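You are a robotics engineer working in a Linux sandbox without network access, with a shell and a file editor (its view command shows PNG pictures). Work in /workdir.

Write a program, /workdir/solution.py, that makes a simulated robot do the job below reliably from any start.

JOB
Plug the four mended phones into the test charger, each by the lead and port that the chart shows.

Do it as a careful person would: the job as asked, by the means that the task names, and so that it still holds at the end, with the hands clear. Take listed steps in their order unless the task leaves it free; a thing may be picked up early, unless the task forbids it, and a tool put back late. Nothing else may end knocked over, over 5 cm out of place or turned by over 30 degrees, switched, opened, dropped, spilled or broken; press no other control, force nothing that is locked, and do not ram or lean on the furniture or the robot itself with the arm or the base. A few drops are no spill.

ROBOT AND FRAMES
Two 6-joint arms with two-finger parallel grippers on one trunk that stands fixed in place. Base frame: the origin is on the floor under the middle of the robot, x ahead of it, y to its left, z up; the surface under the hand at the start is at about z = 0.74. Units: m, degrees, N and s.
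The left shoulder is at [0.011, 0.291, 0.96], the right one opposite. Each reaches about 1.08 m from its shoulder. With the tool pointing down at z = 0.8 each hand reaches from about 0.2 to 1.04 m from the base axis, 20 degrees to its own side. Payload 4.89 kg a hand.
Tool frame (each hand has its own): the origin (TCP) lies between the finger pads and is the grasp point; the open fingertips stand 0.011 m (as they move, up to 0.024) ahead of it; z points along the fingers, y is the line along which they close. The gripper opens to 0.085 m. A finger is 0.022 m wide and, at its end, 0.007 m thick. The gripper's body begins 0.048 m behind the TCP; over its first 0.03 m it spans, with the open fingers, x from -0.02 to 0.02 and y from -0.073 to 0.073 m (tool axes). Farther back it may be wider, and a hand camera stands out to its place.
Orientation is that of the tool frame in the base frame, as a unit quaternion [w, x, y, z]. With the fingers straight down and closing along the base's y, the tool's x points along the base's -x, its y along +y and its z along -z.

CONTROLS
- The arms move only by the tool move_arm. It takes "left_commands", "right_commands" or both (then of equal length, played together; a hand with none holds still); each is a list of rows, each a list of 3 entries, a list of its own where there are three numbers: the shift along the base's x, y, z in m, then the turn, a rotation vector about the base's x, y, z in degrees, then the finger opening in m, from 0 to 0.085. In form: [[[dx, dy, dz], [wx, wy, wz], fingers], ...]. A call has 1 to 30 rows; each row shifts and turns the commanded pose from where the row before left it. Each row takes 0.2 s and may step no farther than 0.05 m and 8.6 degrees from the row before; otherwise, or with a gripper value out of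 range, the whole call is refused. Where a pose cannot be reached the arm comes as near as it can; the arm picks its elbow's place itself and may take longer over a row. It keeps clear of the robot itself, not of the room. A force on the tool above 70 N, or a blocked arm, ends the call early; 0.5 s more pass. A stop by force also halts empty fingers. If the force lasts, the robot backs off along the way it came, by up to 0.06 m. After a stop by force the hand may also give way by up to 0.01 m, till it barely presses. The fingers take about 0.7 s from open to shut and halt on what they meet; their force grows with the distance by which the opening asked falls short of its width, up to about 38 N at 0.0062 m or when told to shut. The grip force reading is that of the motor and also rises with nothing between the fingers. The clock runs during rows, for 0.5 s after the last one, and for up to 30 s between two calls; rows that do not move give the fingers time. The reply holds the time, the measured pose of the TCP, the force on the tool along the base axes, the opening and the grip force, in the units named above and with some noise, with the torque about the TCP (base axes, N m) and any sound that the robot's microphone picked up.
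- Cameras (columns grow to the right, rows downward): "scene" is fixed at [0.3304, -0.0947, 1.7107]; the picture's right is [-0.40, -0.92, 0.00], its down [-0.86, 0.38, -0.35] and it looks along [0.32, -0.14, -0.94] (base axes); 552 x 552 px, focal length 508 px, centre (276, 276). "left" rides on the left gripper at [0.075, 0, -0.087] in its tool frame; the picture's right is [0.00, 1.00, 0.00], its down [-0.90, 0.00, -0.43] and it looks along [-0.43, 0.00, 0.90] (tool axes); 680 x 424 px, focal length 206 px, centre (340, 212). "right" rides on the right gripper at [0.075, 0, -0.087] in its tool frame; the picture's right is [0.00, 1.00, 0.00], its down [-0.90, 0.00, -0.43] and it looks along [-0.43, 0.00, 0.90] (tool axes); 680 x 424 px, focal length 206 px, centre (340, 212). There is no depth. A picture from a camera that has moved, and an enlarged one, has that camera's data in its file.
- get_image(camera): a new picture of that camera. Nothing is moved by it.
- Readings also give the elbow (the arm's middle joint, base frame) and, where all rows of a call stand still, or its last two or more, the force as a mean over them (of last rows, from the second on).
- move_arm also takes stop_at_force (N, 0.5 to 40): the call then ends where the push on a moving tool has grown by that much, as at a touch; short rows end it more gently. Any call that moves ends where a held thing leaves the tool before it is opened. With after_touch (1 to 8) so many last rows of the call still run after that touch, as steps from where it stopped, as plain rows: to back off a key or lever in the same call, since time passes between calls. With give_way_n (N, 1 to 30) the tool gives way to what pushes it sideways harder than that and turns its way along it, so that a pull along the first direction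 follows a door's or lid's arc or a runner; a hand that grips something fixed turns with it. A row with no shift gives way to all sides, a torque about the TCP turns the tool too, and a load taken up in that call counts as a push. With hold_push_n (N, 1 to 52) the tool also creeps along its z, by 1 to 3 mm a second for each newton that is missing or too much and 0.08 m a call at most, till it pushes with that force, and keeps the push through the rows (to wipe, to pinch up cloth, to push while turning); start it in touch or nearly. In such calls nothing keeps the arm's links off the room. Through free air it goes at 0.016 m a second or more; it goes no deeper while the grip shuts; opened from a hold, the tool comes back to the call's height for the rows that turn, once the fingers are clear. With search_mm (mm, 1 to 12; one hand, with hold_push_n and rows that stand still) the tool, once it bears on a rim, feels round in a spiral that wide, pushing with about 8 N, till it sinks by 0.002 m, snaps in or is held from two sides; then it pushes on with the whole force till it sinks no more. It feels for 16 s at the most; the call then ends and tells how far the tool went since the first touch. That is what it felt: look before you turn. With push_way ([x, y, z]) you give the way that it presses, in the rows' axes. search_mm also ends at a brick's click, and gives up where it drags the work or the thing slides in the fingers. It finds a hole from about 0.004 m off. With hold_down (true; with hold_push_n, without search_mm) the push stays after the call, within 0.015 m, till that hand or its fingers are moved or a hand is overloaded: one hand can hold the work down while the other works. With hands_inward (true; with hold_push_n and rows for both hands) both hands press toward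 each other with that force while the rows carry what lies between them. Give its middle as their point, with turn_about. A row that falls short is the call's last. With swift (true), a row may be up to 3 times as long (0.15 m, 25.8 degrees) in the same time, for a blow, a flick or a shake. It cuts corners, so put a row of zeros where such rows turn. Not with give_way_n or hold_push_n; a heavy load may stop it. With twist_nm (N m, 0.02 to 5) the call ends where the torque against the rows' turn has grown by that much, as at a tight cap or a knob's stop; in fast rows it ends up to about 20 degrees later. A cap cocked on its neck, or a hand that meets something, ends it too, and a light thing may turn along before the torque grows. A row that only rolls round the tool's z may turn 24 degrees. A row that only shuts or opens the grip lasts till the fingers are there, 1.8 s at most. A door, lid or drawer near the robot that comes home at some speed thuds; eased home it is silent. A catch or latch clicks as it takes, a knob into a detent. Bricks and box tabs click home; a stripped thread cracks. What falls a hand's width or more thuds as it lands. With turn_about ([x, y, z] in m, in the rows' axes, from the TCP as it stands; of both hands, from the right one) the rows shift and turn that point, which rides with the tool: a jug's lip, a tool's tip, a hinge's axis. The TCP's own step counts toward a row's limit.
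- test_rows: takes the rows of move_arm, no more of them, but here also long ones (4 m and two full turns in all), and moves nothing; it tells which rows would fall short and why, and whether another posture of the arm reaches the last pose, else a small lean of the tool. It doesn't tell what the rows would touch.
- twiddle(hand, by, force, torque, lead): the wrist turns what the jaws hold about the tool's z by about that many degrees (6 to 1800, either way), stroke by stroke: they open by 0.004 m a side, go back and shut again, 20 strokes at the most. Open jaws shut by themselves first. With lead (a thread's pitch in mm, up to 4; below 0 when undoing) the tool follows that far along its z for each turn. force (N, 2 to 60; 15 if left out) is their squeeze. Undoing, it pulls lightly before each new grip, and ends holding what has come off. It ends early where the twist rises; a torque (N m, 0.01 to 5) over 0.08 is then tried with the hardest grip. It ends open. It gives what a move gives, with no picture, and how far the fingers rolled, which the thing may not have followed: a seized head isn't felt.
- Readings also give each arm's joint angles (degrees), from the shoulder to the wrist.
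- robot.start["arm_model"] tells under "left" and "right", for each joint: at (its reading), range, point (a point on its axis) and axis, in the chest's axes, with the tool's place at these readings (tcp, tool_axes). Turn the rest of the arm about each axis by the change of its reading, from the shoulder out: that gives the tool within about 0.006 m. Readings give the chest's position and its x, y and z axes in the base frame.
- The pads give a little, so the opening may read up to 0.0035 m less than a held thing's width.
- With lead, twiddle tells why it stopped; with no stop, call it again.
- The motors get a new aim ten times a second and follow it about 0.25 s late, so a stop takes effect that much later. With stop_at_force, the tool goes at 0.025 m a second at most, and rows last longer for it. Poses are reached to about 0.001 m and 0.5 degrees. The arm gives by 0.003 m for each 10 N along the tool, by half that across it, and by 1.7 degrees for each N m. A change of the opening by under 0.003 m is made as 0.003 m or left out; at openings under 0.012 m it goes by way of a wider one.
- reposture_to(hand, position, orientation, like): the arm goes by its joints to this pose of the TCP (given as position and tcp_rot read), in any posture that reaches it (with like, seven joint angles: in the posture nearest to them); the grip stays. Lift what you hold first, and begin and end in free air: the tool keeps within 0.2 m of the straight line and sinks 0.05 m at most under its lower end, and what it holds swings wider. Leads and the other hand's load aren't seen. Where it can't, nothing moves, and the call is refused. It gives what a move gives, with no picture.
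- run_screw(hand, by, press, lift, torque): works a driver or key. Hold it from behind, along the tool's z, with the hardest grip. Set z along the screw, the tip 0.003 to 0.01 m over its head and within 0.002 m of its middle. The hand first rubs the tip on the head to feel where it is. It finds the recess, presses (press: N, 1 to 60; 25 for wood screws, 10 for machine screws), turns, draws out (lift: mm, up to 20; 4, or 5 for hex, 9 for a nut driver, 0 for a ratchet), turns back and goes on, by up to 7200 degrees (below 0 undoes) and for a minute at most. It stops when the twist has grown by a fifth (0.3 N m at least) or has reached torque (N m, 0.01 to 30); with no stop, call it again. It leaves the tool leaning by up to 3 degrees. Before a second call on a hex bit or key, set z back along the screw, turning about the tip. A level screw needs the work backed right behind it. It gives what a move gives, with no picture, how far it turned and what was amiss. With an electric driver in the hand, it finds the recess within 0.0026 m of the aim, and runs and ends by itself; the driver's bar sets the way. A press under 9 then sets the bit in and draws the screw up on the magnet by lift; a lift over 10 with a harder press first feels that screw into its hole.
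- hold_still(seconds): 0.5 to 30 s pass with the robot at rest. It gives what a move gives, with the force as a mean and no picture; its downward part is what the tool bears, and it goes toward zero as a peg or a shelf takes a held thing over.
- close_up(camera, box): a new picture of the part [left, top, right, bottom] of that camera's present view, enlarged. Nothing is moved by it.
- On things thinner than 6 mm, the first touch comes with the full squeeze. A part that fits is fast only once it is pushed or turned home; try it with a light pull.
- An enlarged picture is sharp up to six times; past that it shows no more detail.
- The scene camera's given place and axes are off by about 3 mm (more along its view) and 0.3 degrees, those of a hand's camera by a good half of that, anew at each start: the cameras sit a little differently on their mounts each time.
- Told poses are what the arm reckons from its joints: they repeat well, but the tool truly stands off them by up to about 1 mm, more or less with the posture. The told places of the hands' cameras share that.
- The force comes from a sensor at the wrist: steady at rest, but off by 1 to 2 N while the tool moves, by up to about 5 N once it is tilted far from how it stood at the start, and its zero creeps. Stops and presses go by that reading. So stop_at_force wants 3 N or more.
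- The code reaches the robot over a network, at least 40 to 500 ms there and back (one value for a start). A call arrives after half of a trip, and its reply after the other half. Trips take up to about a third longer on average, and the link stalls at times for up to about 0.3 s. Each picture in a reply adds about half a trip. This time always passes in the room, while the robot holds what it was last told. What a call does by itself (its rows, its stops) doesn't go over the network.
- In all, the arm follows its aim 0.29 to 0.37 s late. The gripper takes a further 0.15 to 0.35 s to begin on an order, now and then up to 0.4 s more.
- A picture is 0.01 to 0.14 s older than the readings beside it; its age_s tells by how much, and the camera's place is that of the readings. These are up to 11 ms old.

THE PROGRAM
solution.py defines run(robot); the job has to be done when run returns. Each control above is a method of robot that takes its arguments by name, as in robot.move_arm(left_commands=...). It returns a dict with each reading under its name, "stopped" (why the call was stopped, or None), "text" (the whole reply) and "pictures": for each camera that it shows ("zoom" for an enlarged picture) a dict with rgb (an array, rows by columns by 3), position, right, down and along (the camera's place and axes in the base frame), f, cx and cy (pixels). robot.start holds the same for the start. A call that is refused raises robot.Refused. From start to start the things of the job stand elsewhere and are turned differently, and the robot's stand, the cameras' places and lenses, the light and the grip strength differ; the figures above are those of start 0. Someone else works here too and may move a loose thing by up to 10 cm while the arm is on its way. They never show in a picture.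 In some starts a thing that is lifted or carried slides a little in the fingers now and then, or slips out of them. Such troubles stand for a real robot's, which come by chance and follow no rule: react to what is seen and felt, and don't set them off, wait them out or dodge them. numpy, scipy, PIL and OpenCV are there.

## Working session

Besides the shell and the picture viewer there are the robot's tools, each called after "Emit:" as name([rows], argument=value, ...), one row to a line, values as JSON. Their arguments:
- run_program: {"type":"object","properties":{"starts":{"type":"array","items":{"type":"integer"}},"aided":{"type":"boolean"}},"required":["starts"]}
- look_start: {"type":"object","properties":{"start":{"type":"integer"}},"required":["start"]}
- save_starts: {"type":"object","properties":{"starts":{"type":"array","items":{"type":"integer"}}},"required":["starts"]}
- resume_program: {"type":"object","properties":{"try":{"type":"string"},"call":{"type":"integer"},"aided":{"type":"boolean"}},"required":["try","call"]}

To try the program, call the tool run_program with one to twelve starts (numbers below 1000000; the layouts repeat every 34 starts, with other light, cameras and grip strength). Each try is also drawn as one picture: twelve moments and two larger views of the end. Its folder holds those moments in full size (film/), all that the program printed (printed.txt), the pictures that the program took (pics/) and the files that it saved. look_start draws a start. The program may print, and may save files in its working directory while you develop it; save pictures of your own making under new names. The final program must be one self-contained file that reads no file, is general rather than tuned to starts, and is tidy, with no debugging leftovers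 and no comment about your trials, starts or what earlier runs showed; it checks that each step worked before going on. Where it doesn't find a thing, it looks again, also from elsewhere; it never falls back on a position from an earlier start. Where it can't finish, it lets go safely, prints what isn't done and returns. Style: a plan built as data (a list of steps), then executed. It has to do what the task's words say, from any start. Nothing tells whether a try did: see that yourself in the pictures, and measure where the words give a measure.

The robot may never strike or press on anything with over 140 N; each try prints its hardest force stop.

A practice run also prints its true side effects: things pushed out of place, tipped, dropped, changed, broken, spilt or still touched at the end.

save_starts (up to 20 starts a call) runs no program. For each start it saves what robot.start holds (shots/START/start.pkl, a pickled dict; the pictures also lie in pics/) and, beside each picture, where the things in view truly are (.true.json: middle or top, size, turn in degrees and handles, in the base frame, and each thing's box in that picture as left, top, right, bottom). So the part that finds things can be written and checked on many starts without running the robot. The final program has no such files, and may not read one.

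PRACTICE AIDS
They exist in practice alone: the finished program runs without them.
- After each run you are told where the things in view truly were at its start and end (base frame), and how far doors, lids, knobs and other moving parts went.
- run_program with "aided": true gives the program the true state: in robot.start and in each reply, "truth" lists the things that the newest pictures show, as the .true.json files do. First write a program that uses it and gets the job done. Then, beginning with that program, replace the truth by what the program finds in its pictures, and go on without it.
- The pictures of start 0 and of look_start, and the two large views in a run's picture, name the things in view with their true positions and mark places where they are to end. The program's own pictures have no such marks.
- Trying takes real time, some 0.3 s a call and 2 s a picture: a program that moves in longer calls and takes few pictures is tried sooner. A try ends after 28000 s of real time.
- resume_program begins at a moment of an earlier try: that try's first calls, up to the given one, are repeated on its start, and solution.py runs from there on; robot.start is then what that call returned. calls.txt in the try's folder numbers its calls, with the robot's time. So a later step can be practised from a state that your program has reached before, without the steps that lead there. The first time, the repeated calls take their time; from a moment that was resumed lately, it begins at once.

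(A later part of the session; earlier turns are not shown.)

```bash
cd /workdir && ls && wc -l src/*.py && cat build.py && ls runs | tail -20
```

```text
base.py
build.py
dbg.py
dev.py
ed.py
exp.py
grid.py
mkresume.py
pics
runs
shots
solution.py
src
start0
tmp
  165 src/a_head.py
   88 src/b_view.py
  188 src/c_fixture.py
  180 src/d_leads.py
  183 src/e_arm.py
  139 src/f_grasp.py
  663 src/g_job.py
 1606 total
import glob,sys
src=''.join(open(f).read() for f in sorted(glob.glob('/workdir/src/*.py')))
if 'final' in sys.argv:
    src=''.join(l for l in src.splitlines(True) if not l.rstrip().endswith('#dbg'))
else:
    src+=open('/workdir/dbg.py').read()
    for f in sys.argv[1:]: src+=open(f).read()
compile(src,'solution.py','exec')
open('/workdir/solution.py','w').write(src)
print(len(src.splitlines()),'lines')
022_start31
023_start31
024_start31
025_start31
026_start31
027_start31
028_start31
029_start31
030_start13
030_start14
030_start15
030_start16
030_start17
030_start18
030_start19
030_start20
030_start21
030_start22
030_start41
030_start42
```

```bash
cd /workdir && cat src/g_job.py
```

```text
# ---------------------------------------------------------------- the job

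@dataclass
class Socket:
    """A socket's mouth; shifts tell, for each camera, how to move it so that it sees the mouth there."""
    name: str
    shape: PlugShape
    pose: Pose
    shifts: dict = field(default_factory=dict)

    def plug_pose(self, height):
        """A plug that stands on end with its tip so high over the mouth."""
        return self.pose @ Pose(Z * (height + self.shape.body[0] / 2 + self.shape.tip[0]), turn(Y, 90))

    @property
    def seated(self):
        return self.plug_pose(-self.shape.tip[0])

    def shift_in(self, view, reach):
        """How to move a view's camera so that it sees the mouth where it is; None if it does not see it."""
        pixel = spot_socket(view, self.pose, self.shape, reach)
        if pixel is None:
            return None
        ray, offset = view.rays(pixel), self.pose.p - view.camera.p
        return offset - ray * (offset @ ray)


@dataclass(eq=False)
class Step:
    """Put one end of a lead into a socket; mate is the step for its other end.

    gap is by how much the plug stands short of home in the socket, None while it is elsewhere.
    """
    lead: str
    socket: Socket
    mate: "Step" = None
    gap: float = None
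    tries: int = 0
    balked: bool = False
    tipped: int = 0
    hung: int = 0

    def __str__(self):
        return f"the {self.lead} lead into {self.socket.name}"

    @property
    def done(self):
        return self.gap is not None and self.gap < 0.0025

    @property
    def anchor(self):
        """Where the cord leaves the lead's other plug, if that is in its socket."""
        return self.mate.socket.seated.p + 0.025 * Z if self.mate.gap is not None else None


@dataclass
class Survey:
    """A plug (None if it is hidden), the views about it, and its own and the other leads as balls."""
    plug: Plug
    views: list
    own: tuple
    others: tuple

    def with_others(self, chosen):
        return tuple(np.concatenate([own[chosen], others]) for own, others in zip(self.own, self.others))

    def about_plug(self):
        """The balls of all leads but those of the plug itself."""
        outer = Box(self.plug.pose.shifted(-0.008 * self.plug.pose.R[:, 0]), np.add(self.plug.shape.body, [0.016, 0, 0]))
        return self.with_others(outer.distance(self.own[0]) > 0.004)

    def about_cord(self):
        """The balls of all leads but those of this one's cord."""
        return self.with_others(self.own[1] > 0.0032)


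class Job:
    """The right hand plugs; the left one only lends its camera."""

    def __init__(self, robot):
        self.hand, self.watcher = Arm(robot, "right"), Arm(robot, "left")
        self.charger = self.phones = self.workplace = None

    # ------------------------------------------------------------ looking about

    def near_charger(self, x, y, height):
        return self.charger.place([x, y, height - CHARGER_SIZE[2]])

    def park_watcher(self):
        park = Pose(np.array([0.55, 0.45, 1.1]), tool_frame(-70, 58))
        if np.linalg.norm(self.watcher.pose.p - park.p) > 0.01:
            self.watcher.move(park, opening=0.02)

    def post_watcher(self, shape):
        """Bring the left camera to where it looks along the row of sockets of a shape, a little from behind."""
        x, yaw = (0.055, -70) if shape is WIDE else (0.1, -80)
        self.watcher.aim_camera(self.near_charger(x, 0.33, 0.29), self.charger.R @ tool_frame(yaw, 58))

    def aloft(self, pose):
        """A pose over this one at which the hand is clear of the phones and their cords."""
        return self.hand.model.drawn_in(Pose(np.r_[pose.p[:2], TABLE_Z + TRAVEL_HEIGHT], pose.R))

    def rise(self):
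        if self.hand.pose.p[2] < TABLE_Z + TRAVEL_HEIGHT - 0.01:
            self.hand.move(self.aloft(self.hand.pose))

    def look_from(self, place, target, half_height):
        lean = np.degrees(np.arctan2(target[0] - place[0], place[2] - target[2])) - 6
        self.hand.aim_camera(place, tool_frame(0, lean), opening=0.085)
        return self.hand.close_up(target, half_height)

    def find_fixture(self):
        """Find the charger and the phones' sockets, and how the right camera sits on its mount."""
        for place in SEARCH_PLACES:
            self.hand.move(Pose(np.array(place), tool_frame(0, 0)), opening=0.085)
            view = self.hand.picture()
            charger = find_charger(view)
            note("charger", charger and charger.p)  #dbg
            if charger is None:
                continue
            self.hand.calibration.gains = self.hand.calibration.gains * colour_gains(view, charger)
            target, views = charger.place([0.045, 0, 0.06]), []
            for lean, roll in ((10, -70), (12, 0), (10, 70), (25, 140), (35, 0)):
                orientation = tool_frame(0, lean, roll)
                self.hand.aim_camera(target - orientation @ [-0.027, 0, 0.27], orientation)
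                views.append(self.hand.close_up(target, 0.14))
            fixture = adjust_fixture(views, charger, find_phone_sockets(views, charger))
            note("fixture", fixture and (fixture[0].p, heading_of(fixture[0].R[:, 0]), fixture[1], fixture[2]))  #dbg
            colours = fixture and phone_colours(views[-1], *fixture[:2])
            if colours:
                self.charger, places, self.hand.calibration.mount = fixture
                self.phones = dict(zip(colours, places))
                self.workplace = Workplace(self.charger, places)
                return
        raise Trouble("the charger and the phones were not found")

    def find_chart(self):
        for y, height in ((0.05, 0.32), (-0.05, 0.3), (0.12, 0.36), (0.0, 0.4)):
            self.hand.aim_camera(self.near_charger(-0.22, y, height), tool_frame(0, 62))
            chart = read_chart(self.hand.close_up(self.near_charger(0.22, y + 0.04, 0.18), 0.24), self.charger)
            note("chart", chart)  #dbg
            if chart:
                return chart
        raise Trouble("the chart could not be read")

    def make_plan(self):
        """Two steps for each line of the chart."""
        self.park_watcher()
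        self.find_fixture()
        plan = []
        for number, lead, colour in self.find_chart():
            wide = Step(lead, Socket(f"port {number}", WIDE, Pose(port_places(self.charger)[number - 1], self.charger.R)))
            slim = Step(lead, Socket(f"the {colour} phone", SLIM, Pose(self.phones[colour], self.charger.R)))
            wide.mate, slim.mate = slim, wide
            plan += [wide, slim]
        return plan

    def sight_row(self, row):
        """Note where the left camera sees a row of sockets; what most of them tell stands in for a miss."""
        self.post_watcher(row[0].shape)
        views = [self.watcher.close_up(socket.pose.p, 0.03) for socket in row]
        shifts = [socket.shift_in(view, 0.018) for socket, view in zip(row, views)]
        common = np.median([shift for shift in shifts if shift is not None] or [np.zeros(3)], axis=0)
        for socket, view in zip(row, views):
            view.camera = view.camera.shifted(common)
            rest = socket.shift_in(view, 0.005)
            socket.shifts["left"] = common + rest if rest is not None and np.linalg.norm(rest) < 0.0012 else common
            note("sight left", socket.name, 1000 * common, rest is not None and 1000 * rest)  #dbg

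    def sight_sockets(self, sockets):
        """See each socket with both cameras, from where they will see its plug."""
        rows = [sorted((socket for socket in sockets if socket.shape is shape), key=lambda socket: socket.pose.p[1])
                for shape in (SLIM, WIDE)]
        for row in rows:
            self.sight_row(row)
        self.watcher.calibration.gains = colour_gains(self.watcher.picture(), self.charger)
        self.park_watcher()
        for socket in rows[0] + rows[1]:
            over = socket.plug_pose(0.07) @ hold_of(socket.shape, socket.shape.leans[0]).inverse()
            if abs(over.p[2] - self.hand.pose.p[2]) > 0.02:
                self.hand.move(Pose(np.r_[over.p[:2], self.hand.pose.p[2]], over.R), opening=0.03)
            self.hand.move(over)
            shift = socket.shift_in(self.hand.close_up(socket.pose.p, 0.03), 0.005)
            socket.shifts["right"] = shift if shift is not None and np.linalg.norm(shift) < 0.002 else np.zeros(3)
            note("sight right", socket.name, shift is not None and 1000 * shift)  #dbg
        self.hand.shift(-0.05 * self.charger.R[:, 0])

    def near_view(self, arm, socket, target):
        """A close view of a plug at a socket, true to where that camera saw the socket."""
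        view = arm.close_up(target, 0.035)
        view.camera = view.camera.shifted(socket.shifts[arm.side])
        view.strictness = 0.6 if arm is self.watcher else 0.8
        if arm is self.watcher:
            view.blinds = finger_boxes(self.hand.pose, self.hand.width)[:1]
        return view

    def review(self, plan):
        """See how each plug that was tried stands in its socket; where one is missed, look once more."""
        doubtful, views = [step for step in plan if step.tries], []
        for places in REVIEW_PLACES:
            if not doubtful:
                return
            self.rise()
            views += [self.look_from(self.near_charger(*place), self.near_charger(0.04, 0, 0.105), 0.115) for place in places]
            for step in doubtful:
                seated = step.socket.seated
                plug = fit_plug(views, step.lead, step.socket.shape, seated)
                sunk, *aside = seated.local(plug.pose.p)
                stands = plug.misfit < 0.45 and np.linalg.norm(aside) < 0.005 and plug.pose.R[2, 0] < -0.95
                step.gap = -sunk if stands and -sunk < step.socket.shape.tip[0] + 0.001 else None
                if plug.misfit < 0.7 and (plug.misfit > 0.25 or not step.done or abs(sunk) > 0.0012 or np.linalg.norm(aside) > 0.002): show("review", views, step.lead, plug); note("  review", step, round(plug.misfit, 2), (1000 * seated.local(plug.pose.p)).round(1))  #dbg
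            note("review", [str(step) for step in doubtful if not step.done])  #dbg
            doubtful = [step for step in doubtful if not step.done]

    # ------------------------------------------------------------ finding a plug

    def on_bench(self, points):
        """Which points lie where a lead can lie, and not on the chart or the things aside."""
        x, y, _ = np.moveaxis(self.charger.local(points), -1, 0)
        return (x < 0.13) & (x > -0.4) & (y < 0.262) & (y > -0.45)

    def overview(self):
        self.rise()
        return self.look_from(self.near_charger(-0.15, 0, 0.42), self.near_charger(-0.12, 0, 0), 0.215)

    def bench_places(self, view, mask):
        places = view.on_plane(np.argwhere(mask)[:, ::-1], self.workplace.table * Z)
        return places[self.on_bench(places)]

    def next_step(self, steps, overview):
        """The rest of a lead that is begun, else the wide end of the lead that lies uppermost."""
        pixel_size = overview.pixel_size(self.near_charger(-0.1, 0, 0))
        pixels = np.indices(overview.grey.shape)[::-1].transpose(1, 2, 0)
        bench = self.on_bench(overview.on_plane(pixels, self.workplace.table * Z))

        def burden(step):
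            covered = crossings(overview.masks[step.lead] & bench, overview.other_leads(step.lead), pixel_size)
            note("  covered", step.lead, covered)  #dbg
            return step.tries // 5, not step.mate.done, covered, -step.socket.pose.p[1]

        return min(steps, key=burden)

    def extent(self, places):
        """The middle of some places on the bench, and how far to look about it."""
        if len(places) < 5:
            return self.near_charger(-0.1, 0, 0), 0.3
        low, high = places.min(axis=0), places.max(axis=0)
        return (low + high) / 2, max(((high - low) / 2).max() + 0.05, 0.09)

    def where_to_look(self, step, overview):
        """The extent of the loose plugs of a lead, else of the whole lead."""
        pixel_size = overview.pixel_size(self.near_charger(-0.1, 0, 0))
        places = self.bench_places(overview, thickness_map(overview, step.lead, pixel_size) > 0.0033 / pixel_size)
        if step.anchor is not None:
            plugged = overview.on_plane(overview.project(step.anchor - 0.015 * Z), self.workplace.table * Z)
            places = places[np.linalg.norm(places - plugged, axis=1) > 0.045]
        if len(places) < 5 or step.tries % 3 == 0:
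            places = self.bench_places(overview, overview.masks[step.lead])
        return self.extent(places)

    def survey(self, step, focus, half):
        """Look at a place from three sides and find the plug for a step."""
        middle = self.charger.local(focus)[1]
        views = [self.look_from(self.near_charger(x, np.clip(middle + y, -0.21 + 0.12 * (y >= 0), 0.34), height), focus, half)
                 for x, y, height in SURVEY_PLACES[(step.tries - 1) % len(SURVEY_PLACES)]]
        balls = {}
        for lead in LEAD_COLOURS:
            points, radii = lead_points(views, lead, focus)
            balls[lead] = points[self.on_bench(points)], radii[self.on_bench(points)]
        own, shape, table = balls.pop(step.lead), step.socket.shape, self.workplace.table
        keep("survey", (step.lead, shape.name, views, focus))  #dbg
        spots = [spot for spot in thick_spots(*own) if step.anchor is None or np.linalg.norm(spot - step.anchor + 0.015 * Z) > 0.025]
        plugs = []
        for spot in spots[:3]:
            plug = plug_at(views, step.lead, shape, own[0], spot, table)
            rival = plug_at(views, step.lead, SLIM, own[0], spot, table).misfit if shape is WIDE else 1.0
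            note("  spot", round(plug.misfit, 2), round(rival, 2), tell(plug))  #dbg
            if plug.misfit < min(rival, 0.35):
                plugs.append(plug)
        others = tuple(np.concatenate(part) for part in zip(*(with_tips(*lead) for lead in balls.values())))
        return Survey(min(plugs, key=lambda plug: plug.misfit, default=None), views, own, others)

    def find_plug(self, step, overview):
        """Survey a lead, and once more from near if its plug was at the edge of the views."""
        focus, half = self.where_to_look(step, overview)
        survey = self.survey(step, focus, half)
        if survey.plug and np.linalg.norm(survey.plug.pose.p - focus) > 0.05:
            survey = self.survey(step, survey.plug.pose.p, 0.09)
        if survey.plug: show("survey", survey.views, step.lead, survey.plug)  #dbg
        return survey

    # ------------------------------------------------------------ taking and laying down

    def hover_over(self, grasp):
        hover = grasp.pose.backed_off(HOVER)
        short_of_limit = hover.R @ turn(Z, -0.1 * self.hand.model.solve(grasp.pose)[5])
        self.hand.move(self.aloft(Pose(hover.p, short_of_limit)), opening=grasp.opening)
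        self.hand.move(hover)

    def close_on(self, grasp):
< truncated lines 301-384 >
...rview):
        """A function that tells how near the other leads come to some places on the bench."""
        tree = cKDTree(np.vstack([[9, 9, 9], self.bench_places(overview, overview.other_leads(step.lead))])[:, :2])
        return lambda places: tree.query(places[:, :2])[0].min()

    def lay_places(self, step, survey, on_edge):
        """Poses on the bench for a plug, each with a cost.

        A cord that comes down from a socket rolls its free plug as it winds, so that plug is to
        point toward the side that takes its roll away.
        """
        tipping, best_bearing, best_heading = TIPPINGS[step.tipped % len(TIPPINGS)] if on_edge else (0, 10, 30)
        if step.anchor is None:
            now = self.charger.local(survey.plug.pose.p)[1] if survey.plug else 0
            return [(Pose(self.near_charger(x, y, 0), self.charger.R @ turn(Z, heading) @ turn(X, tipping)),
                     0.03 * abs(y - now) + abs(heading) / 1e4)
                    for x, y, heading in product((-0.07, -0.1, -0.13), np.arange(-0.24, 0.17, 0.02), (0, -40, 40))]
        foot = Pose(np.r_[step.anchor[:2], self.workplace.table], self.charger.R @ turn(Z, 180))
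        if survey.plug and not on_edge:
            best_heading = np.clip(heading_of(survey.plug.pose.R[:, 0] @ foot.R) + 2.5 * np.clip(survey.plug.roll, -25, 25), -60, 90)
            best_bearing = best_heading / 6
        places = [(Pose(foot.place(reach * turn(Z, bearing) @ X), foot.R @ turn(Z, heading) @ turn(X, tipping)),
                   0.0002 * (abs(heading - best_heading) + abs(bearing - best_bearing)) + 0.1 * abs(reach - 0.195))
                  for bearing, reach, heading in product(range(-45, 46, 10), (0.22, 0.19, 0.16), range(-85, 96, 15))]
        return [(place, cost) for place, cost in places if np.linalg.norm(place.p - step.anchor) < TETHER]

    def lay_pose(self, step, survey, overview, grasp, on_edge):
        """The tool's pose that lays a plug where the hand has room and other leads are not near; and the plug's."""
        room, opening = self.room_beside(step, overview), self.hand.width + 0.01

        def cost(entry):
            place, extra = entry
            return extra - min(room(place.place([[-0.012, 0, 0], [0.008, 0, 0]])), 0.024)

        hold = self.hand.pose.inverse() @ grasp.part
        for place, _ in sorted(self.lay_places(step, survey, on_edge), key=cost):
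            part = place.shifted(-min(grasp.behind, 0.06) * place.R[:, 0])
            tool = part @ hold.inverse()
            tool = tool.shifted(Z * (part.p[2] + 0.001 - lowest_fingertip(tool, opening)))
            if self.workplace.admits(self.hand.model, tool, opening):
                note("  lay_pose", self.charger.local(part.p).round(3), round(heading_of(part.R[:, 0])), round(Plug(SLIM, part, 0).roll))  #dbg
                return tool, place
        raise Trouble("there is no room to lay the plug")

    def hanging(self, place, orientation):
        """The tool's pose, over the front of the bench, at which a lead hangs free beside a place."""
        return Pose(self.near_charger(-0.22, self.charger.local(place)[1], HANGING_HEIGHT), orientation)

    def way_to_bench(self, step, tool, place):
        """The tool's poses from over a pinched lead to over its new place; a loose lead hangs free between."""
        start = self.hand.pose
        if step.anchor is not None:
            return [start.shifted(0.04 * Z), tool.shifted(0.04 * Z), tool.shifted(0.012 * Z)]
        return [start.shifted(0.12 * Z), self.hanging(start.p, start.R), self.hanging(place.place([-0.2, 0, 0]), tool.R),
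                tool.shifted(0.04 * Z), tool.shifted(0.012 * Z)]

    def lay_out(self, step, survey, overview, grasp):
        """Move a plug that cannot be taken as it lies to a free place, and tip it over if it is on edge."""
        note("  lay_out", round(grasp.behind, 3), round(grasp.cost, 1))  #dbg
        step.balked, way = False, []
        self.hover_over(grasp)
        self.close_on(grasp)
        try:
            if self.hand.width < 0.001:
                raise Trouble("the fingers did not get the lead")
            on_edge = not grasp.behind and self.hand.width < step.socket.shape.body[2] + 0.002
            tool, place = self.lay_pose(step, survey, overview, grasp, on_edge)
            step.tipped += on_edge
            for pose in self.way_to_bench(step, tool, place):
                way.append(self.hand.pose)
                self.carry(self.hand.model.drawn_in(pose))
            self.hand.feel(-0.012 * Z, 4, 0.015)
        except Trouble:
            self.put_back(way) if way else self.let_go()
            raise
        self.let_go()

    def way_to_port(self, step, overview, over):
        """The tool's poses from a taken wide plug to over its port.

        The lead hangs free, which takes it off the others and unwinds it, and then comes down with
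        its slim plug on a free part of the bench.
        """
        start, room, port = self.hand.pose, self.room_beside(step, overview), step.socket.pose
        best = LANES[step.mate.hung % len(LANES)]
        lane = max(np.linspace(-0.12, 0.12, 13), key=lambda y: min(
            room(port.place([[-0.21, y, 0], [-0.17, y, 0]])), 0.035) - 0.1 * abs(y - best))
        step.mate.hung += 1
        note("  lane", round(lane, 2))  #dbg
        landing = port.place([0, lane, 0])
        return [self.hand.model.drawn_in(start.shifted(0.1 * Z)), self.hanging(start.p, start.R), self.hanging(landing, start.R),
                self.hanging(landing, over.R), over.shifted(port.R @ [-0.08, lane / 3, 0.01]), over]

    def way_to_phone(self, step, over):
        """The tool's poses from a taken slim plug to over its phone, within the length of its cord."""
        start, table = self.hand.pose, self.workplace.table

        def at(x, y, height, orientation):
            return Pose(np.r_[step.socket.pose.place([x, y, 0])[:2], table + height], orientation)

        ahead, between, _ = step.socket.pose.local(step.anchor) * [1, 0.5, 1]
        ahead = min(ahead, 0) - 0.065
        return [start.shifted(0.06 * Z), at(ahead, between, 0.18, start.R), at(ahead, between, 0.2, over.R),
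                at(-0.07, 0, over.p[2] - table, over.R), over]

    # ------------------------------------------------------------ plugging

    def inspect(self, step, hold):
        """How the plug sits in the fingers, by both cameras; a small tilt is not believed."""
        shape = step.socket.shape
        views = [self.near_view(arm, step.socket, (self.hand.pose @ hold).p) for arm in (self.hand, self.watcher)]
        tool = self.hand.pose_in(views[0])
        guess = tool @ hold
        keep("inspect", (step.lead, shape.name, views, guess, tool))  #dbg
        plug = fit_plug(views, step.lead, shape, guess, freedom=HELD)
        note("  tilt", turn_between(guess.R, plug.pose.R).round(1))  #dbg
        if np.linalg.norm(turn_between(guess.R, plug.pose.R)) < 7.5:
            plug = fit_plug(views, step.lead, shape, guess, freedom=HELD * [1, 1, 1, 1, 0.05, 1])
        misfits = outline_misfit(views, step.lead, shape, plug.pose)
        show("inspect", views, step.lead, plug); note("  inspect", misfits.round(2), (1000 * guess.local(plug.pose.p)).round(1), turn_between(guess.R, plug.pose.R).round(1), tell(plug).split("|")[-1])  #dbg
        if not misfits[0] < 0.3:
            raise Trouble("the plug is not to be seen in the fingers")
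        return tool.inverse() @ plug.pose

    def line_up(self, step, hold):
        """Stand the plug upright over its socket; give its pose in the tool's frame."""
        for _ in range(3):
            if not self.holds_squarely(step.socket.shape):
                raise Trouble("the plug has slipped in the fingers")
            hold = self.inspect(step, hold)
            if self.workplace.clearance(self.hand.model, step.socket.seated @ hold.inverse(), self.hand.width) < -0.003:
                raise Trouble("the plug sits askew in the fingers")
            over = step.socket.plug_pose(INSPECTION_HEIGHT) @ hold.inverse()
            if np.linalg.norm(turn_between(self.hand.pose.R, over.R)) < 5:
                break
            self.hand.move(over, speed=0.08)
        return hold

    def depth(self, socket, hold):
        """How far the held plug's tip is below a socket's mouth."""
        return socket.plug_pose(0).p[2] - (self.hand.pose @ hold).p[2]

    def push(self, socket, hold, force):
        """Push the plug down; tell whether it is home: deep enough, after a snap or at a firm stop."""
        tip = socket.shape.tip[0]
        firm = self.hand.feel(-Z * (tip - self.depth(socket, hold) + force / 1200), force, 0.006)
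        note("  push", force, (1000 * socket.plug_pose(0).local((self.hand.pose @ hold).p)).round(1), self.hand.reading.get("heard"), self.hand.width)  #dbg
        short = tip - self.depth(socket, hold)
        return short < 0.0013 and (self.hand.heard("snap") or (firm and force > 30 and short > -0.0025))

    def push_home(self, step, hold):
        """Try the socket's middle, then places about it, till the plug goes in."""
        socket = step.socket
        for offsets in PROBES:
            hold = self.line_up(step, hold)
            self.hand.settle(socket.plug_pose(0.003) @ hold.inverse())
            for aside in np.diff(offsets, axis=0, prepend=0):
                if aside.any():
                    self.hand.nudge(socket.pose.R @ [*aside, 0])
                if self.push(socket, hold, 20) or (self.depth(socket, hold) > 0.0014 and self.push(socket, hold, 34)):
                    return
                slid = self.depth(socket, hold) > 0.005
                self.hand.nudge(Z * (self.depth(socket, hold) + 0.003))
                if slid:
                    break
            self.hand.move(socket.plug_pose(INSPECTION_HEIGHT) @ hold.inverse(), speed=0.05)
        raise Trouble("the plug does not go in")

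    def leave_socket(self):
        """Let go, draw back, and point the fingers down so that a cord that lies on them slides off."""
        self.let_go()
        self.park_watcher()
        self.hand.shift(-0.08 * self.charger.R[:, 0], guard=SNAG_FORCE)
        snap(self, "left")  #dbg
        self.hand.move(Pose(self.near_charger(-0.2, self.charger.local(self.hand.pose.p)[1], 0.18), tool_frame(0, 0)), speed=0.1)

    def take_seated(self, step):
        """Take a plug that stands in its socket; give its pose in the tool's frame."""
        shape = step.socket.shape
        hold = hold_of(shape, shape.leans[0])
        plug = step.socket.seated.shifted(step.gap * Z)
        grasp = Grasp(plug @ hold.inverse(), shape.body[1] + 0.012, 0, plug)
        self.hover_over(grasp)
        self.close_on(grasp)
        if not self.holds_squarely(shape):
            self.leave_socket()
            raise Trouble("the fingers did not get the seated plug")
        return hold

    def press_again(self, step):
        """Push on a plug that stands in its socket short of home."""
        self.push(step.socket, self.take_seated(step), 40)
        self.leave_socket()

    def insert(self, step, overview, hold):
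        """Carry a taken plug to its socket, push it home and leave it there."""
        over, way = step.socket.plug_pose(INSPECTION_HEIGHT) @ hold.inverse(), []
        try:
            for pose in self.way_to_port(step, overview, over) if step.socket.shape is WIDE else self.way_to_phone(step, over):
                way.append(self.hand.pose)
                self.carry(pose)
                if step.socket.shape is WIDE and len(way) in (2, 4, 6): snap(self, f"way{len(way)}")  #dbg
            way.append(self.hand.pose)
            self.post_watcher(step.socket.shape)
            self.push_home(step, hold)
        except Trouble:
            self.put_back(way)
            raise
        self.leave_socket()

    def hang_again(self, step, overview):
        """Draw a wide plug and put it back, so that its slim plug comes to lie anew."""
        note("  hang_again")  #dbg
        hold = self.take_seated(step)
        self.hand.shift(0.015 * Z, speed=0.02)
        self.hand.shift(self.charger.R @ [-0.04, 0, 0.02], speed=0.05)
        step.mate.balked = False
        self.insert(step, overview, hold)

    def plug_in(self, step, overview):
        """Plug a loose plug in if it can be taken for that as it lies; else make it lie better."""
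        survey = self.find_plug(step, overview)
        grasps = plugging_grasps(survey.plug, self.workplace.table) if survey.plug and not step.balked else []
        grasp = best_grasp(grasps, self.hand.model, self.workplace, *survey.about_plug())
        note("  grasp", grasp and (round(grasp.cost, 1), grasp.opening))  #dbg
        if grasp:
            self.insert(step, overview, self.take(step, survey, grasp))
            return
        grasp = self.plug_pinch(survey)
        if grasp is None:
            whole = self.survey(step, *self.extent(self.bench_places(overview, overview.masks[step.lead])))
            survey = replace(whole, plug=survey.plug or whole.plug)
            grasp = self.plug_pinch(survey)
        if step.anchor is not None and (grasp is None or step.tries % 4 == 0):
            self.hang_again(step.mate, overview)
        else:
            self.lay_out(step, survey, overview, grasp or self.cord_pinch(step, survey))

    def recover(self):
        """After a mishap, draw the empty hand a little toward the free room before the charger."""
        with suppress(Trouble):
            self.park_watcher()
        with suppress(Trouble):
            self.hand.shift(0.04 * unit(self.near_charger(-0.2, 0, 0.4) - self.hand.pose.p), speed=0.08)

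    def carry_out(self, plan):
        """Work at the open steps, looking after each try at what is done, till none is left."""
        self.sight_sockets([step.socket for step in plan])
        idle = 0
        while idle < 4:
            idle += 1
            try:
                self.review(plan)
                steps = [step for step in plan if not step.done and step.tries < MOST_TRIES
                         and (step.socket.shape is WIDE or step.mate.done)]
                if not steps:
                    return
                overview = self.overview()
                step = self.next_step(steps, overview)
                note("STEP", step, step.tries, clock(self.hand))  #dbg
                step.tries, idle = step.tries + 1, 0
                self.plug_in(step, overview) if step.gap is None else self.press_again(step)
            except Trouble as trouble:
                print(f"{trouble}")  #dbg
                note("  TROUBLE", trouble)  #dbg
                self.recover()


def run(robot):
    robot = watched(robot)  #dbg
    job = Job(robot)
    try:
        plan = job.make_plan()
        job.carry_out(plan)
    except Trouble as trouble:
        print(f"Not done: {trouble}.")
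        return
    for step in plan:
        if not step.done:
            print(f"Not done: {step}.")
```

```bash
cd /workdir && sed -n 298,388p src/g_job.py; cat dbg.py
```

```text
        self.hand.move(hover)

    def close_on(self, grasp):
        """Go down gently about a thing, and shut the fingers."""
        self.hand.move(grasp.pose.backed_off(0.02), speed=0.12, opening=grasp.opening)
        low = lowest_fingertip(grasp.pose, grasp.opening) < self.workplace.table + 0.001
        if self.hand.feel(grasp.pose.p - self.hand.pose.p - 0.002 * low * Z, 4, 0.008):
            if self.hand.pose.p[2] > grasp.pose.p[2] + 0.003:
                note("  early", self.hand.pose.p - grasp.pose.p)  #dbg
                self.hand.move(self.hand.pose.backed_off(0.05), speed=0.08)
                raise Trouble("the fingers came down on something")
            self.hand.play([(0.0006 * Z, np.zeros(3))])
        self.hand.grip(0.0)
        note("  closed", self.hand.width, (1000 * (self.hand.pose.p - grasp.pose.p)).round(1))  #dbg

    def let_go(self):
        """Open a little and draw the fingers back along themselves."""
        self.hand.grip(min(self.hand.width + 0.01, 0.085))
        self.hand.move(self.hand.pose.backed_off(0.05), speed=0.08)

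    def carry(self, pose):
        """Move with a lead in the fingers; stop if its cord is caught or it is lost."""
        width = self.hand.width
        self.hand.move(pose, speed=0.12, guard=SNAG_FORCE)
        if self.hand.width < width / 2:
            raise Trouble("the lead slipped out of the fingers")

    def put_back(self, way):
        """Go back through the poses of a carry, and leave the lead where it began."""
        with suppress(Trouble):
            self.park_watcher()
            for pose in reversed(way[1:]):
                self.hand.move(pose, speed=0.12)
            self.hand.move(way[0].shifted(0.015 * Z), speed=0.12)
            self.hand.feel(-0.013 * Z, 4, 0.015)
        self.let_go()

    def holds_squarely(self, shape):
        return abs(self.hand.width - shape.body[1] - 0.0001) < 0.001

    def take(self, step, survey, grasp):
        """Take a plug, if it still lies there; give its pose in the tool's frame."""
        plug = survey.plug
        self.hover_over(grasp)
        view = self.hand.close_up(plug.pose.p, 0.04)
        again = fit_plug(survey.views + [view], step.lead, plug.shape, plug.pose, (0.002, 0.001), table=self.workplace.table)
        misfit = outline_misfit([view], step.lead, plug.shape, again.pose)[0]
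        show("hover", [view], step.lead, again); note("  hover", round(misfit, 2), tell(again))  #dbg
        if misfit > 0.35:
            raise Trouble("the plug no longer lies where it was seen")
        grasp.pose = grasp.pose.shifted(again.pose.p - plug.pose.p)
        step.balked = True
        self.close_on(grasp)
        if not self.holds_squarely(plug.shape):
            self.let_go()
            raise Trouble("the fingers did not get the plug by its sides")
        step.balked = False
        hold = self.hand.pose.inverse() @ again.pose
        along = unit(hold.R[:, 0] * [1, 0, 1])
        return Pose(hold.p * [1, 0, 1], np.column_stack([along, Y, np.cross(along, Y)]))

    def plug_pinch(self, survey):
        """A grasp from above of a plug, however it is rolled, or None."""
        plug = survey.plug
        if plug is None or abs(plug.pose.R[2, 0]) > 0.8:
            return None
        breadth = np.abs(level_frame(plug.pose.p, plug.pose.R[:, 0]).R[:, 1] @ plug.pose.R) @ plug.shape.body
        grasps = pinches(plug.pose.p, plug.pose.R[:, 0], breadth, self.workplace.table)
        return best_grasp(grasps, self.hand.model, self.workplace, *survey.about_plug())

    def cord_pinch(self, step, survey):
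        """A grasp of the cord as near to the plug, or to the end where it is hidden, as may be."""
        points, radii = survey.own
        if survey.plug:
            end = survey.plug.pose.p
        elif len(points) > 10 and step.tries > 1:
            lengths = lengths_along(points, points[np.argmin(radii)])
            end = points[np.argmax(np.where(np.isfinite(lengths), lengths, 0))]
        else:
            raise Trouble("its plug is not to be seen")
        grasps = cord_pinches(points, radii, end, self.workplace.table)
        grasp = best_grasp(grasps, self.hand.model, self.workplace, *survey.about_cord())
        if grasp is None:
            raise Trouble("the lead cannot be taken as it lies")
        return grasp

    def room_beside(self, step, overview):
        """A function that tells how near the other leads come to some places on the bench."""
        tree = cKDTree(np.vstack([[9, 9, 9], self.bench_places(overview, overview.other_leads(step.lead))])[:, :2])
        return lambda places: tree.query(places[:, :2])[0].min()


# ---- debug helpers
import pickle, time as _time
np.set_printoptions(precision=4, suppress=True, linewidth=200)
_D = {"n": 0, "truth": {}}
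def note(*a):
    with open("log.txt", "a") as f: print(*a, file=f)
def clock(arm): return arm.reading["time"], round(_time.process_time()), _D.get("calls")
def _slim(o):
    if isinstance(o, View):
        return dict(view=True, rgb=np.clip(o.rgb, 0, 255).astype(np.uint8), cam=(o.camera.p, o.camera.R), f=o.f, centre=o.centre,
                    blinds=[(b.pose.p, b.pose.R, b.size) for b in o.blinds])
    if isinstance(o, Pose): return dict(pose=True, p=o.p, R=o.R)
    if isinstance(o, (list, tuple)): return [_slim(x) for x in o]
    return o
def keep(name, obj):
    _D["n"] += 1
    pickle.dump((_slim(obj), dict(_D["truth"])), open(f"k{_D['n']:03d}_{name}.pkl", "wb")); note("  kept", _D["n"], name)
def tell(plug):
    R = plug.pose.R
    s = f"{plug.shape.name} p{plug.pose.p} head {heading_of(R[:,0]):.0f} pitch {np.degrees(np.arcsin(R[2,0])):.0f} roll {plug.roll:.0f}"
    ts = [t for n, t in _D["truth"].items() if n.endswith("plug")]
    if ts:
        t = min(ts, key=lambda t: np.linalg.norm(np.array(t["centre"]) - plug.pose.p))
        c = plug.pose.place([0.001 if plug.shape is WIDE else -0.00075, 0, 0])
        s += f" | {t['name']} err {(1000*(c-t['centre'])).round(1)}"
    return s
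def draw(view, colour, plug, size=300):
    im = np.ascontiguousarray(np.clip(view.rgb, 0, 255).astype(np.uint8)[:, :, ::-1])
    c = view.project(plug.pose.p); h = 0.04 / view.pixel_size(plug.pose.p); k = size / (2 * h)
    M = np.array([[k, 0, size / 2 - k * c[0]], [0, k, size / 2 - k * c[1]]])
    im = cv2.warpAffine(im, M, (size, size), flags=cv2.INTER_CUBIC)
    px = np.stack(np.meshgrid(np.arange(size), np.arange(size)), -1).reshape(-1, 2)
    g = outline_gaps(plug.shape, plug.pose, view, view.rays((px - size / 2) / k + c)).reshape(size, size)
    cs, _ = cv2.findContours((g < 0).astype(np.uint8), cv2.RETR_LIST, cv2.CHAIN_APPROX_NONE)
    cv2.drawContours(im, cs, -1, (0, 255, 0), 1)
    cv2.circle(im, tuple(((view.project(plug.tip) - c) * k + size / 2).astype(int).tolist()), 2, (255, 0, 255), -1)
    return im
def show(name, views, colour, plug):
    _D["n"] += 1
    cv2.imwrite(f"s{_D['n']:03d}_{name}.png", np.hstack([draw(v, colour, plug) for v in views]))
import signal, faulthandler
def _bark(*a): raise RuntimeError("watchdog: computing for too long")
class watched:
    CAP = 3300
    def __init__(s, robot):
        s._r = robot; s.start = robot.start; s.Refused = robot.Refused; s._see(robot.start); _D["calls"] = 0; s._t0 = _time.time(); s._hang = open('hang.txt', 'w')
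        try: signal.signal(signal.SIGVTALRM, _bark); s._sig = True
        except ValueError: s._sig = False
        s._arm()
    def _arm(s):
        if s._sig: signal.setitimer(signal.ITIMER_VIRTUAL, 90)
        faulthandler.dump_traceback_later(900, exit=True, file=s._hang)
    def _see(s, r):
        t = r.get("truth")
        if t:
            for x in (t if isinstance(t, list) else t["things"]): _D["truth"][x["name"]] = x
        return r
    def __getattr__(s, n):
        def call(**k):
            _D["calls"] += 1
            if _time.time() - s._t0 > s.CAP: raise RuntimeError("watchdog: real time is up")
            s._arm()
            return s._see(getattr(s._r, n)(**k))
        return call

def snap(job, name):
    _D["n"] += 1
    p = job.hand.pose.p
    v = job.watcher.close_up(np.r_[p[:2], (p[2] + 0.74) / 2], max((p[2] - 0.74) / 2 + 0.06, 0.13))
    cv2.imwrite(f"w{_D['n']:03d}_{name}.jpg", np.clip(v.rgb, 0, 255).astype(np.uint8)[:, :, ::-1])
```

```bash
cd /workdir && cat src/a_head.py src/e_arm.py
```

```text
"""Plug four phones into the test charger, each by the lead and port on the chart.

The right hand does the work.  It takes a lying plug with the tool leaning over the cord, so
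that a turn of the wrist stands the plug on end above its socket, and pushes it home.  The wide
plug of a lead goes into the charger first, then the slim one into the phone.
"""
from contextlib import suppress
from dataclasses import dataclass, field, replace
from functools import cached_property
from itertools import permutations, product

import cv2
import numpy as np
from scipy import ndimage
from scipy.optimize import least_squares
from scipy.sparse.csgraph import dijkstra
from scipy.spatial import cKDTree
from scipy.spatial.transform import Rotation
from scipy.special import expit

X, Y, Z = np.eye(3)
TABLE_Z = 0.74

# Least and greatest hue, in degrees, and least saturation of each lead.
LEAD_COLOURS = {"yellow": (36, 68, 0.45), "blue": (205, 238, 0.42), "orange": (13, 36, 0.58), "red": (-6, 13, 0.46)}
# Red, green and blue of each phone, as shares of the white one's.
PHONE_COLOURS = {"white": (1, 1, 1), "pink": (0.95, 0.55, 0.68), "green": (0.25, 0.62, 0.4), "black": (0.2, 0.2, 0.2)}

# Sizes of the things, in metres.
CHARGER_SIZE = np.array([0.049, 0.188, 0.036])
PORT_PITCH = 0.044
PORT_BEHIND_MIDDLE = 0.003
PHONE_TOP = 0.146
RACK_PITCH = 0.082
PHONE_SIZE = np.array([0.014, 0.068, 0.14])
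CORD_RADIUS = 0.0018
FINGER_WIDTH = 0.022
FINGER_REACH = 0.024

# Places of the tool from which to look for the charger.
SEARCH_PLACES = ((0.72, -0.21, 1.06), (0.64, -0.1, 1.1), (0.66, -0.3, 1.1), (0.75, -0.15, 1.12))
# Sets of places from which to look at a lead: ahead of the charger, beside the lead, over the table.
SURVEY_PLACES = (((-0.14, 0.3, 0.3), (-0.3, 0.0, 0.35), (-0.14, -0.26, 0.3)),
                 ((-0.24, 0.26, 0.29), (-0.08, 0.0, 0.35), (-0.24, -0.24, 0.29)),
                 ((-0.08, 0.1, 0.35), (-0.28, 0.12, 0.33), (-0.16, -0.15, 0.35)))
# Places, from the charger, from which to look at the seated plugs.
REVIEW_PLACES = (((-0.2, 0.08, 0.26), (-0.2, -0.08, 0.26)), ((-0.24, 0.0, 0.2), (-0.16, 0.0, 0.34)))
# Places about a socket's middle at which to try a plug.
PROBES = 0.001 * np.array([[(0, 0), (-0.9, 0), (0.9, 0), (-1.8, 0), (1.8, 0)],
                           [(0, 0), (0, 0.9), (0, -0.9), (-2.6, 0), (2.6, 0)]])
# How freely a fit may move a plug (see Pose.nudged): one that lies, and one between the fingers.
LOOSE = np.array([4, 4, 4, 15, 15, 15])
HELD = np.array([2, 1, 0.7, 0.01, 1.5, 0.3])
# Ways to lay a plug over that stands on edge, in degrees: how far to roll it, and its bearing and
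# its heading, both from straight in front of its other end.
TIPPINGS = ((-52, 15, 40), (-52, -15, 35), (-52, 10, -50), (52, -20, -50))
# How far beside its port a lead's slim plug is to come down, for one try after another.
LANES = (0.0, -0.08, 0.08)
MOST_TRIES = 14

# The force at which a carry stops, and how far from its other, seated end a plug may be carried.
SNAG_FORCE = 12
TETHER = 0.245

HOVER = 0.075
TRAVEL_HEIGHT = 0.25
HANGING_HEIGHT = 0.4
INSPECTION_HEIGHT = 0.025
ROW_TIME = 0.2
STILL = (np.zeros(3), np.zeros(3))


@dataclass(frozen=True)
class PlugShape:
    """A plug in its own frame: x toward the tip, y across its width, origin mid-body.

    leans are the angles between the tool and the plug at which it may be held, the best first.
    """
    name: str
    body: tuple
    tip: tuple
    hole: tuple
    rounding: float
    leans: tuple
    sleeve: float = 0.008


WIDE = PlugShape("wide", body=(0.0253, 0.017, 0.009), tip=(0.0095, 0.012, 0.0045), hole=(0.0056, 0.0132),
                 rounding=0.0012, leans=(60, 52, 44))
SLIM = PlugShape("slim", body=(0.023, 0.013, 0.008), tip=(0.007, 0.0083, 0.0026), hole=(0.0037, 0.0094),
                 rounding=0.0024, leans=(72, 64, 56))


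class Trouble(Exception):
    """A step did not work."""


# ---------------------------------------------------------------- geometry

def unit(v):
    return v / np.linalg.norm(v, axis=-1, keepdims=True)


def turn(axis, degrees):
    return Rotation.from_rotvec(np.radians(degrees) * np.asarray(axis, float)).as_matrix()


def turn_between(first, second):
    """The rotation vector, in degrees about the base axes, from one orientation to another."""
    return np.degrees(Rotation.from_matrix(second @ first.T).as_rotvec())


def tool_frame(yaw, lean, roll=0.0):
    """The tool leaning from straight down toward the heading yaw; at roll 0 its camera is below."""
    return turn(Z, yaw) @ turn(Y, -lean) @ np.diag([-1.0, 1.0, -1.0]) @ turn(Z, roll)


def heading_of(v):
    return np.degrees(np.arctan2(v[1], v[0]))


@dataclass
class Pose:
    p: np.ndarray
    R: np.ndarray

    def __matmul__(self, other):
        return Pose(self.p + self.R @ other.p, self.R @ other.R)

    def inverse(self):
        return Pose(-self.R.T @ self.p, self.R.T)

    def place(self, local):
        return np.asarray(local, float) @ self.R.T + self.p

    def local(self, points):
        return (np.asarray(points, float) - self.p) @ self.R

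    def shifted(self, by):
        return Pose(self.p + by, self.R)

    def backed_off(self, distance):
        return self.shifted(-distance * self.R[:, 2])

    def nudged(self, change):
        """Moved by six small numbers in its own frame: millimetres, then degrees."""
        return self @ Pose(np.asarray(change[:3]) / 1000, Rotation.from_rotvec(np.radians(change[3:6])).as_matrix())


def level_frame(place, direction):
    """A frame with its x along a direction and its y level."""
    across = unit(np.cross(Z + 0.001 * X, direction))
    return Pose(place, np.column_stack([direction, across, np.cross(direction, across)]))


@dataclass
class Box:
    pose: Pose
    size: np.ndarray

    def distance(self, points):
        beyond = np.abs(self.pose.local(points)) - self.size / 2
        return np.linalg.norm(np.maximum(beyond, 0), axis=-1) + np.minimum(beyond.max(axis=-1), 0)


# ---------------------------------------------------------------- arms

class ArmModel:
    """The kinematics of one arm, from its description in the first readings."""
    JOINTS = [0, 1, 3, 4, 5, 6]
    ELBOW_UP = np.array([0.0, 30, 90, 160, 90, 0])

    def __init__(self, start, side):
        model = start["arm_model"][side]
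        chest = Pose(np.array(start["chest position"]), np.array(start["chest axes"]).T)
        self.rest = np.array(model["at"])[self.JOINTS]
        self.limits = np.array(model["range"])[self.JOINTS]
        self.points = chest.place(np.array(model["point"])[self.JOINTS])
        self.axes = unit(np.array(model["axis"])[self.JOINTS] @ chest.R.T)
        self.tool = chest @ Pose(np.array(model["tcp"]), Rotation.from_matrix(np.array(model["tool_axes"]).T).as_matrix())

    def forward(self, joints):
        """The tool's pose, and a point and the direction of each joint's axis."""
        link, points, axes = Pose(np.zeros(3), np.eye(3)), [], []
        turns = Rotation.from_rotvec(self.axes * np.radians(joints - self.rest)[:, None]).as_matrix()
        for point, axis, rotation in zip(self.points, self.axes, turns):
            points.append(link.place(point))
            axes.append(link.R @ axis)
            link = link @ Pose(point - rotation @ point, rotation)
        return link @ self.tool, np.array(points), np.array(axes)

    def solve(self, goal):
        """The joint angles for a pose, or None; the last one may lie beyond its limit."""
        joints = self.ELBOW_UP.copy()
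        for _ in range(50):
            tool, points, axes = self.forward(joints)
            miss = np.r_[goal.p - tool.p, 0.3 * np.cross(tool.R[:, 2], goal.R[:, 2])]
            if np.linalg.norm(miss) < 2e-4 and tool.R[:, 2] @ goal.R[:, 2] > 0:
                joints[5] += turn_between(tool.R, goal.R) @ axes[5]
                joints[5] = (joints[5] + 180) % 360 - 180
                within = (joints > self.limits[:, 0] + 3) & (joints < self.limits[:, 1] - 3)
                return joints if within[:5].all() else None
            across = np.eye(3) - np.outer(tool.R[:, 2], tool.R[:, 2])
            jacobian = np.vstack([np.cross(axes, tool.p - points).T, 0.3 * across @ axes.T])[:, :5]
            change = np.linalg.solve(jacobian.T @ jacobian + 1e-5 * np.eye(5), jacobian.T @ miss)
            joints[:5] += np.degrees(change * min(1, 0.35 / np.abs(change).max()))
        return None

    def drawn_in(self, goal):
        """The pose, brought toward the shoulder as far as the arm needs to reach it with a bent elbow."""
        for _ in range(12):
            joints = self.solve(goal)
            if joints is not None and joints[2] > 20:
                break
            goal = goal.shifted(0.02 * unit((self.points[0] - goal.p) * [1, 1, 0]))
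        return goal

    def nearest_roll(self, goal, now=0.0):
        """The pose rolled, if need be, into the range of the last joint, which is at now; and its joints."""
        joints = self.solve(goal)
        if joints is None:
            return None, None
        if abs(joints[5] - now) > 320:
            joints[5] -= 360 * np.sign(joints[5])
        roll = np.clip(joints[5], *(self.limits[5] + [1.5, -1.5])) - joints[5]
        return Pose(goal.p, turn(self.forward(joints)[2][5], roll) @ goal.R), joints + roll * np.eye(6)[5]


def finger_boxes(tool, opening):
    """The two fingers, the one toward the tool's y first."""
    return [Box(tool.shifted(tool.R @ [0, side * (opening / 2 + 0.005), FINGER_REACH - 0.025]),
                np.array([FINGER_WIDTH, 0.01, 0.05])) for side in (1, -1)]


class Arm:
    """One arm with its gripper and its camera."""

    def __init__(self, robot, side):
        self.robot, self.side = robot, side
        self.model = ArmModel(robot.start, side)
        self.reading = robot.start
        self.opening = min(self.width, 0.085)
        self.calibration = Calibration()
        self.lens = View(robot.start["pictures"][side], self.calibration)
        self.camera = self.pose.inverse() @ self.lens.told

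    @property
    def pose(self):
        w, *xyz = self.reading[f"{self.side}_tcp_rot"]
        return Pose(np.array(self.reading[f"{self.side}_position"]), Rotation.from_quat([*xyz, w]).as_matrix())

    @property
    def width(self):
        return self.reading[f"{self.side}_width"]

    @property
    def joints(self):
        return np.array(self.reading[f"{self.side}_joint angles"])[ArmModel.JOINTS]

    def heard(self, sound):
        return sound in str(self.reading.get("heard"))

    def play(self, steps, **options):
        """Run (shift, turn) steps; tell whether something stopped them."""
        rows = [[np.asarray(shift, float).tolist(), np.asarray(rotation, float).tolist(), float(self.opening)]
                for shift, rotation in steps]
        for first in range(0, len(rows), 30):
            try:
                self.reading = self.robot.move_arm(**{f"{self.side}_commands": rows[first:first + 30]}, **options)
            except self.robot.Refused as refusal:
                raise Trouble(f"a move was refused: {refusal}") from None
            if self.reading.get("heard") not in (None, "snap") or "as much as was asked" not in (self.reading["stopped"] or "as much as was asked"): note("  arm", self.reading.get("heard"), str(self.reading["stopped"])[:110])  #dbg
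            if self.reading["stopped"]:
                return True
        return False

    def orientations_to(self, goal, end, count):
        """Orientations on the way to a pose; large turns go the way that the joints allow."""
        start = self.pose.R
        whole = turn_between(start, goal.R)
        if np.linalg.norm(whole) < 30:
            count = max(count, int(np.linalg.norm(whole) / 7) + 1)
            return [Rotation.from_rotvec(np.radians(whole) * k / count).as_matrix() @ start for k in range(1, count + 1)]
        for rows in range(count, count + 100, 2):
            way = [self.model.forward(joints)[0].R for joints in np.linspace(self.joints, end, rows + 1)[1:-1]] + [goal.R]
            if max(np.linalg.norm(turn_between(*pair)) for pair in zip([start, *way], way)) < 8:
                return way
        raise Trouble("a turn cannot be made")

    def move(self, goal, speed=0.2, opening=None, guard=None):
        """Go straight to a pose; with a guard, stop where the force grows by that much."""
        if opening is not None:
            self.opening = opening
        start = self.pose
        goal, end = self.model.nearest_roll(goal, self.joints[5])
        if goal is None:
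            raise Trouble("a pose is out of reach")
        way = self.orientations_to(goal, end, int(np.linalg.norm(goal.p - start.p) / (speed * ROW_TIME)) + 1)
        steps = [((goal.p - start.p) / len(way), turn_between(*pair)) for pair in zip([start.R, *way], way)]
        stopped = self.play(steps + [STILL], **({"stop_at_force": guard} if guard else {}))
        if stopped or np.linalg.norm(goal.p - self.pose.p) > 0.008:
            note("  short", goal.p, self.pose.p, self.joints)  #dbg
            raise Trouble(f"the {self.side} hand was held up on its way")

    def shift(self, by, **options):
        self.move(self.pose.shifted(np.asarray(by, float)), **options)

    def nudge(self, by):
        count = int(np.linalg.norm(by) / 0.01) + 1
        self.play([(np.asarray(by) / count, np.zeros(3))] * count + [STILL])

    def settle(self, goal):
        """Come down to a pose by steps, evening out the arm's small errors on the way."""
        self.move(goal.shifted(0.006 * Z), speed=0.08)
        for count in (2, 3, 4):
            self.nudge((goal.p - self.pose.p) * [1, 1, 0] / count - 0.002 * Z)

    def feel(self, by, force, speed):
        """Creep along a line till the force grows by so much; tell whether it did."""
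        count = int(np.linalg.norm(by) / (speed * ROW_TIME)) + 1
        return self.play([(np.asarray(by) / count, np.zeros(3))] * count, stop_at_force=force)

    def grip(self, opening):
        self.opening = opening
        self.play([STILL] * 3)

    def aim_camera(self, place, orientation, **options):
        """Bring the camera to a place, or as near as the arm reaches, with the tool in this orientation."""
        self.move(self.model.drawn_in(Pose(place - orientation @ self.camera.p, orientation)), **options)

    def picture(self):
        return View(self.robot.get_image(camera=self.side)["pictures"][self.side], self.calibration)

    def close_up(self, target, half_height):
        """An enlarged picture that shows so much to either side of a point, or a little more."""
        self.lens.camera = self.pose @ self.camera
        size = np.array(self.lens.rgb.shape[1::-1])
        half = size * np.clip(half_height / self.lens.pixel_size(target) / size[1], 1 / 12, 1 / 2)
        middle = np.clip(self.lens.project(target), half, size - half)
        box = np.round([*(middle - half), *(middle + half)]).astype(int).tolist()
        picture = self.robot.close_up(camera=self.side, box=box)["pictures"]["zoom"]
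        return View(picture, self.calibration, finger_boxes(self.pose, self.width))

    def pose_in(self, view):
        """The tool's pose at the moment of one of its camera's pictures."""
        return view.told @ self.camera.inverse()
```

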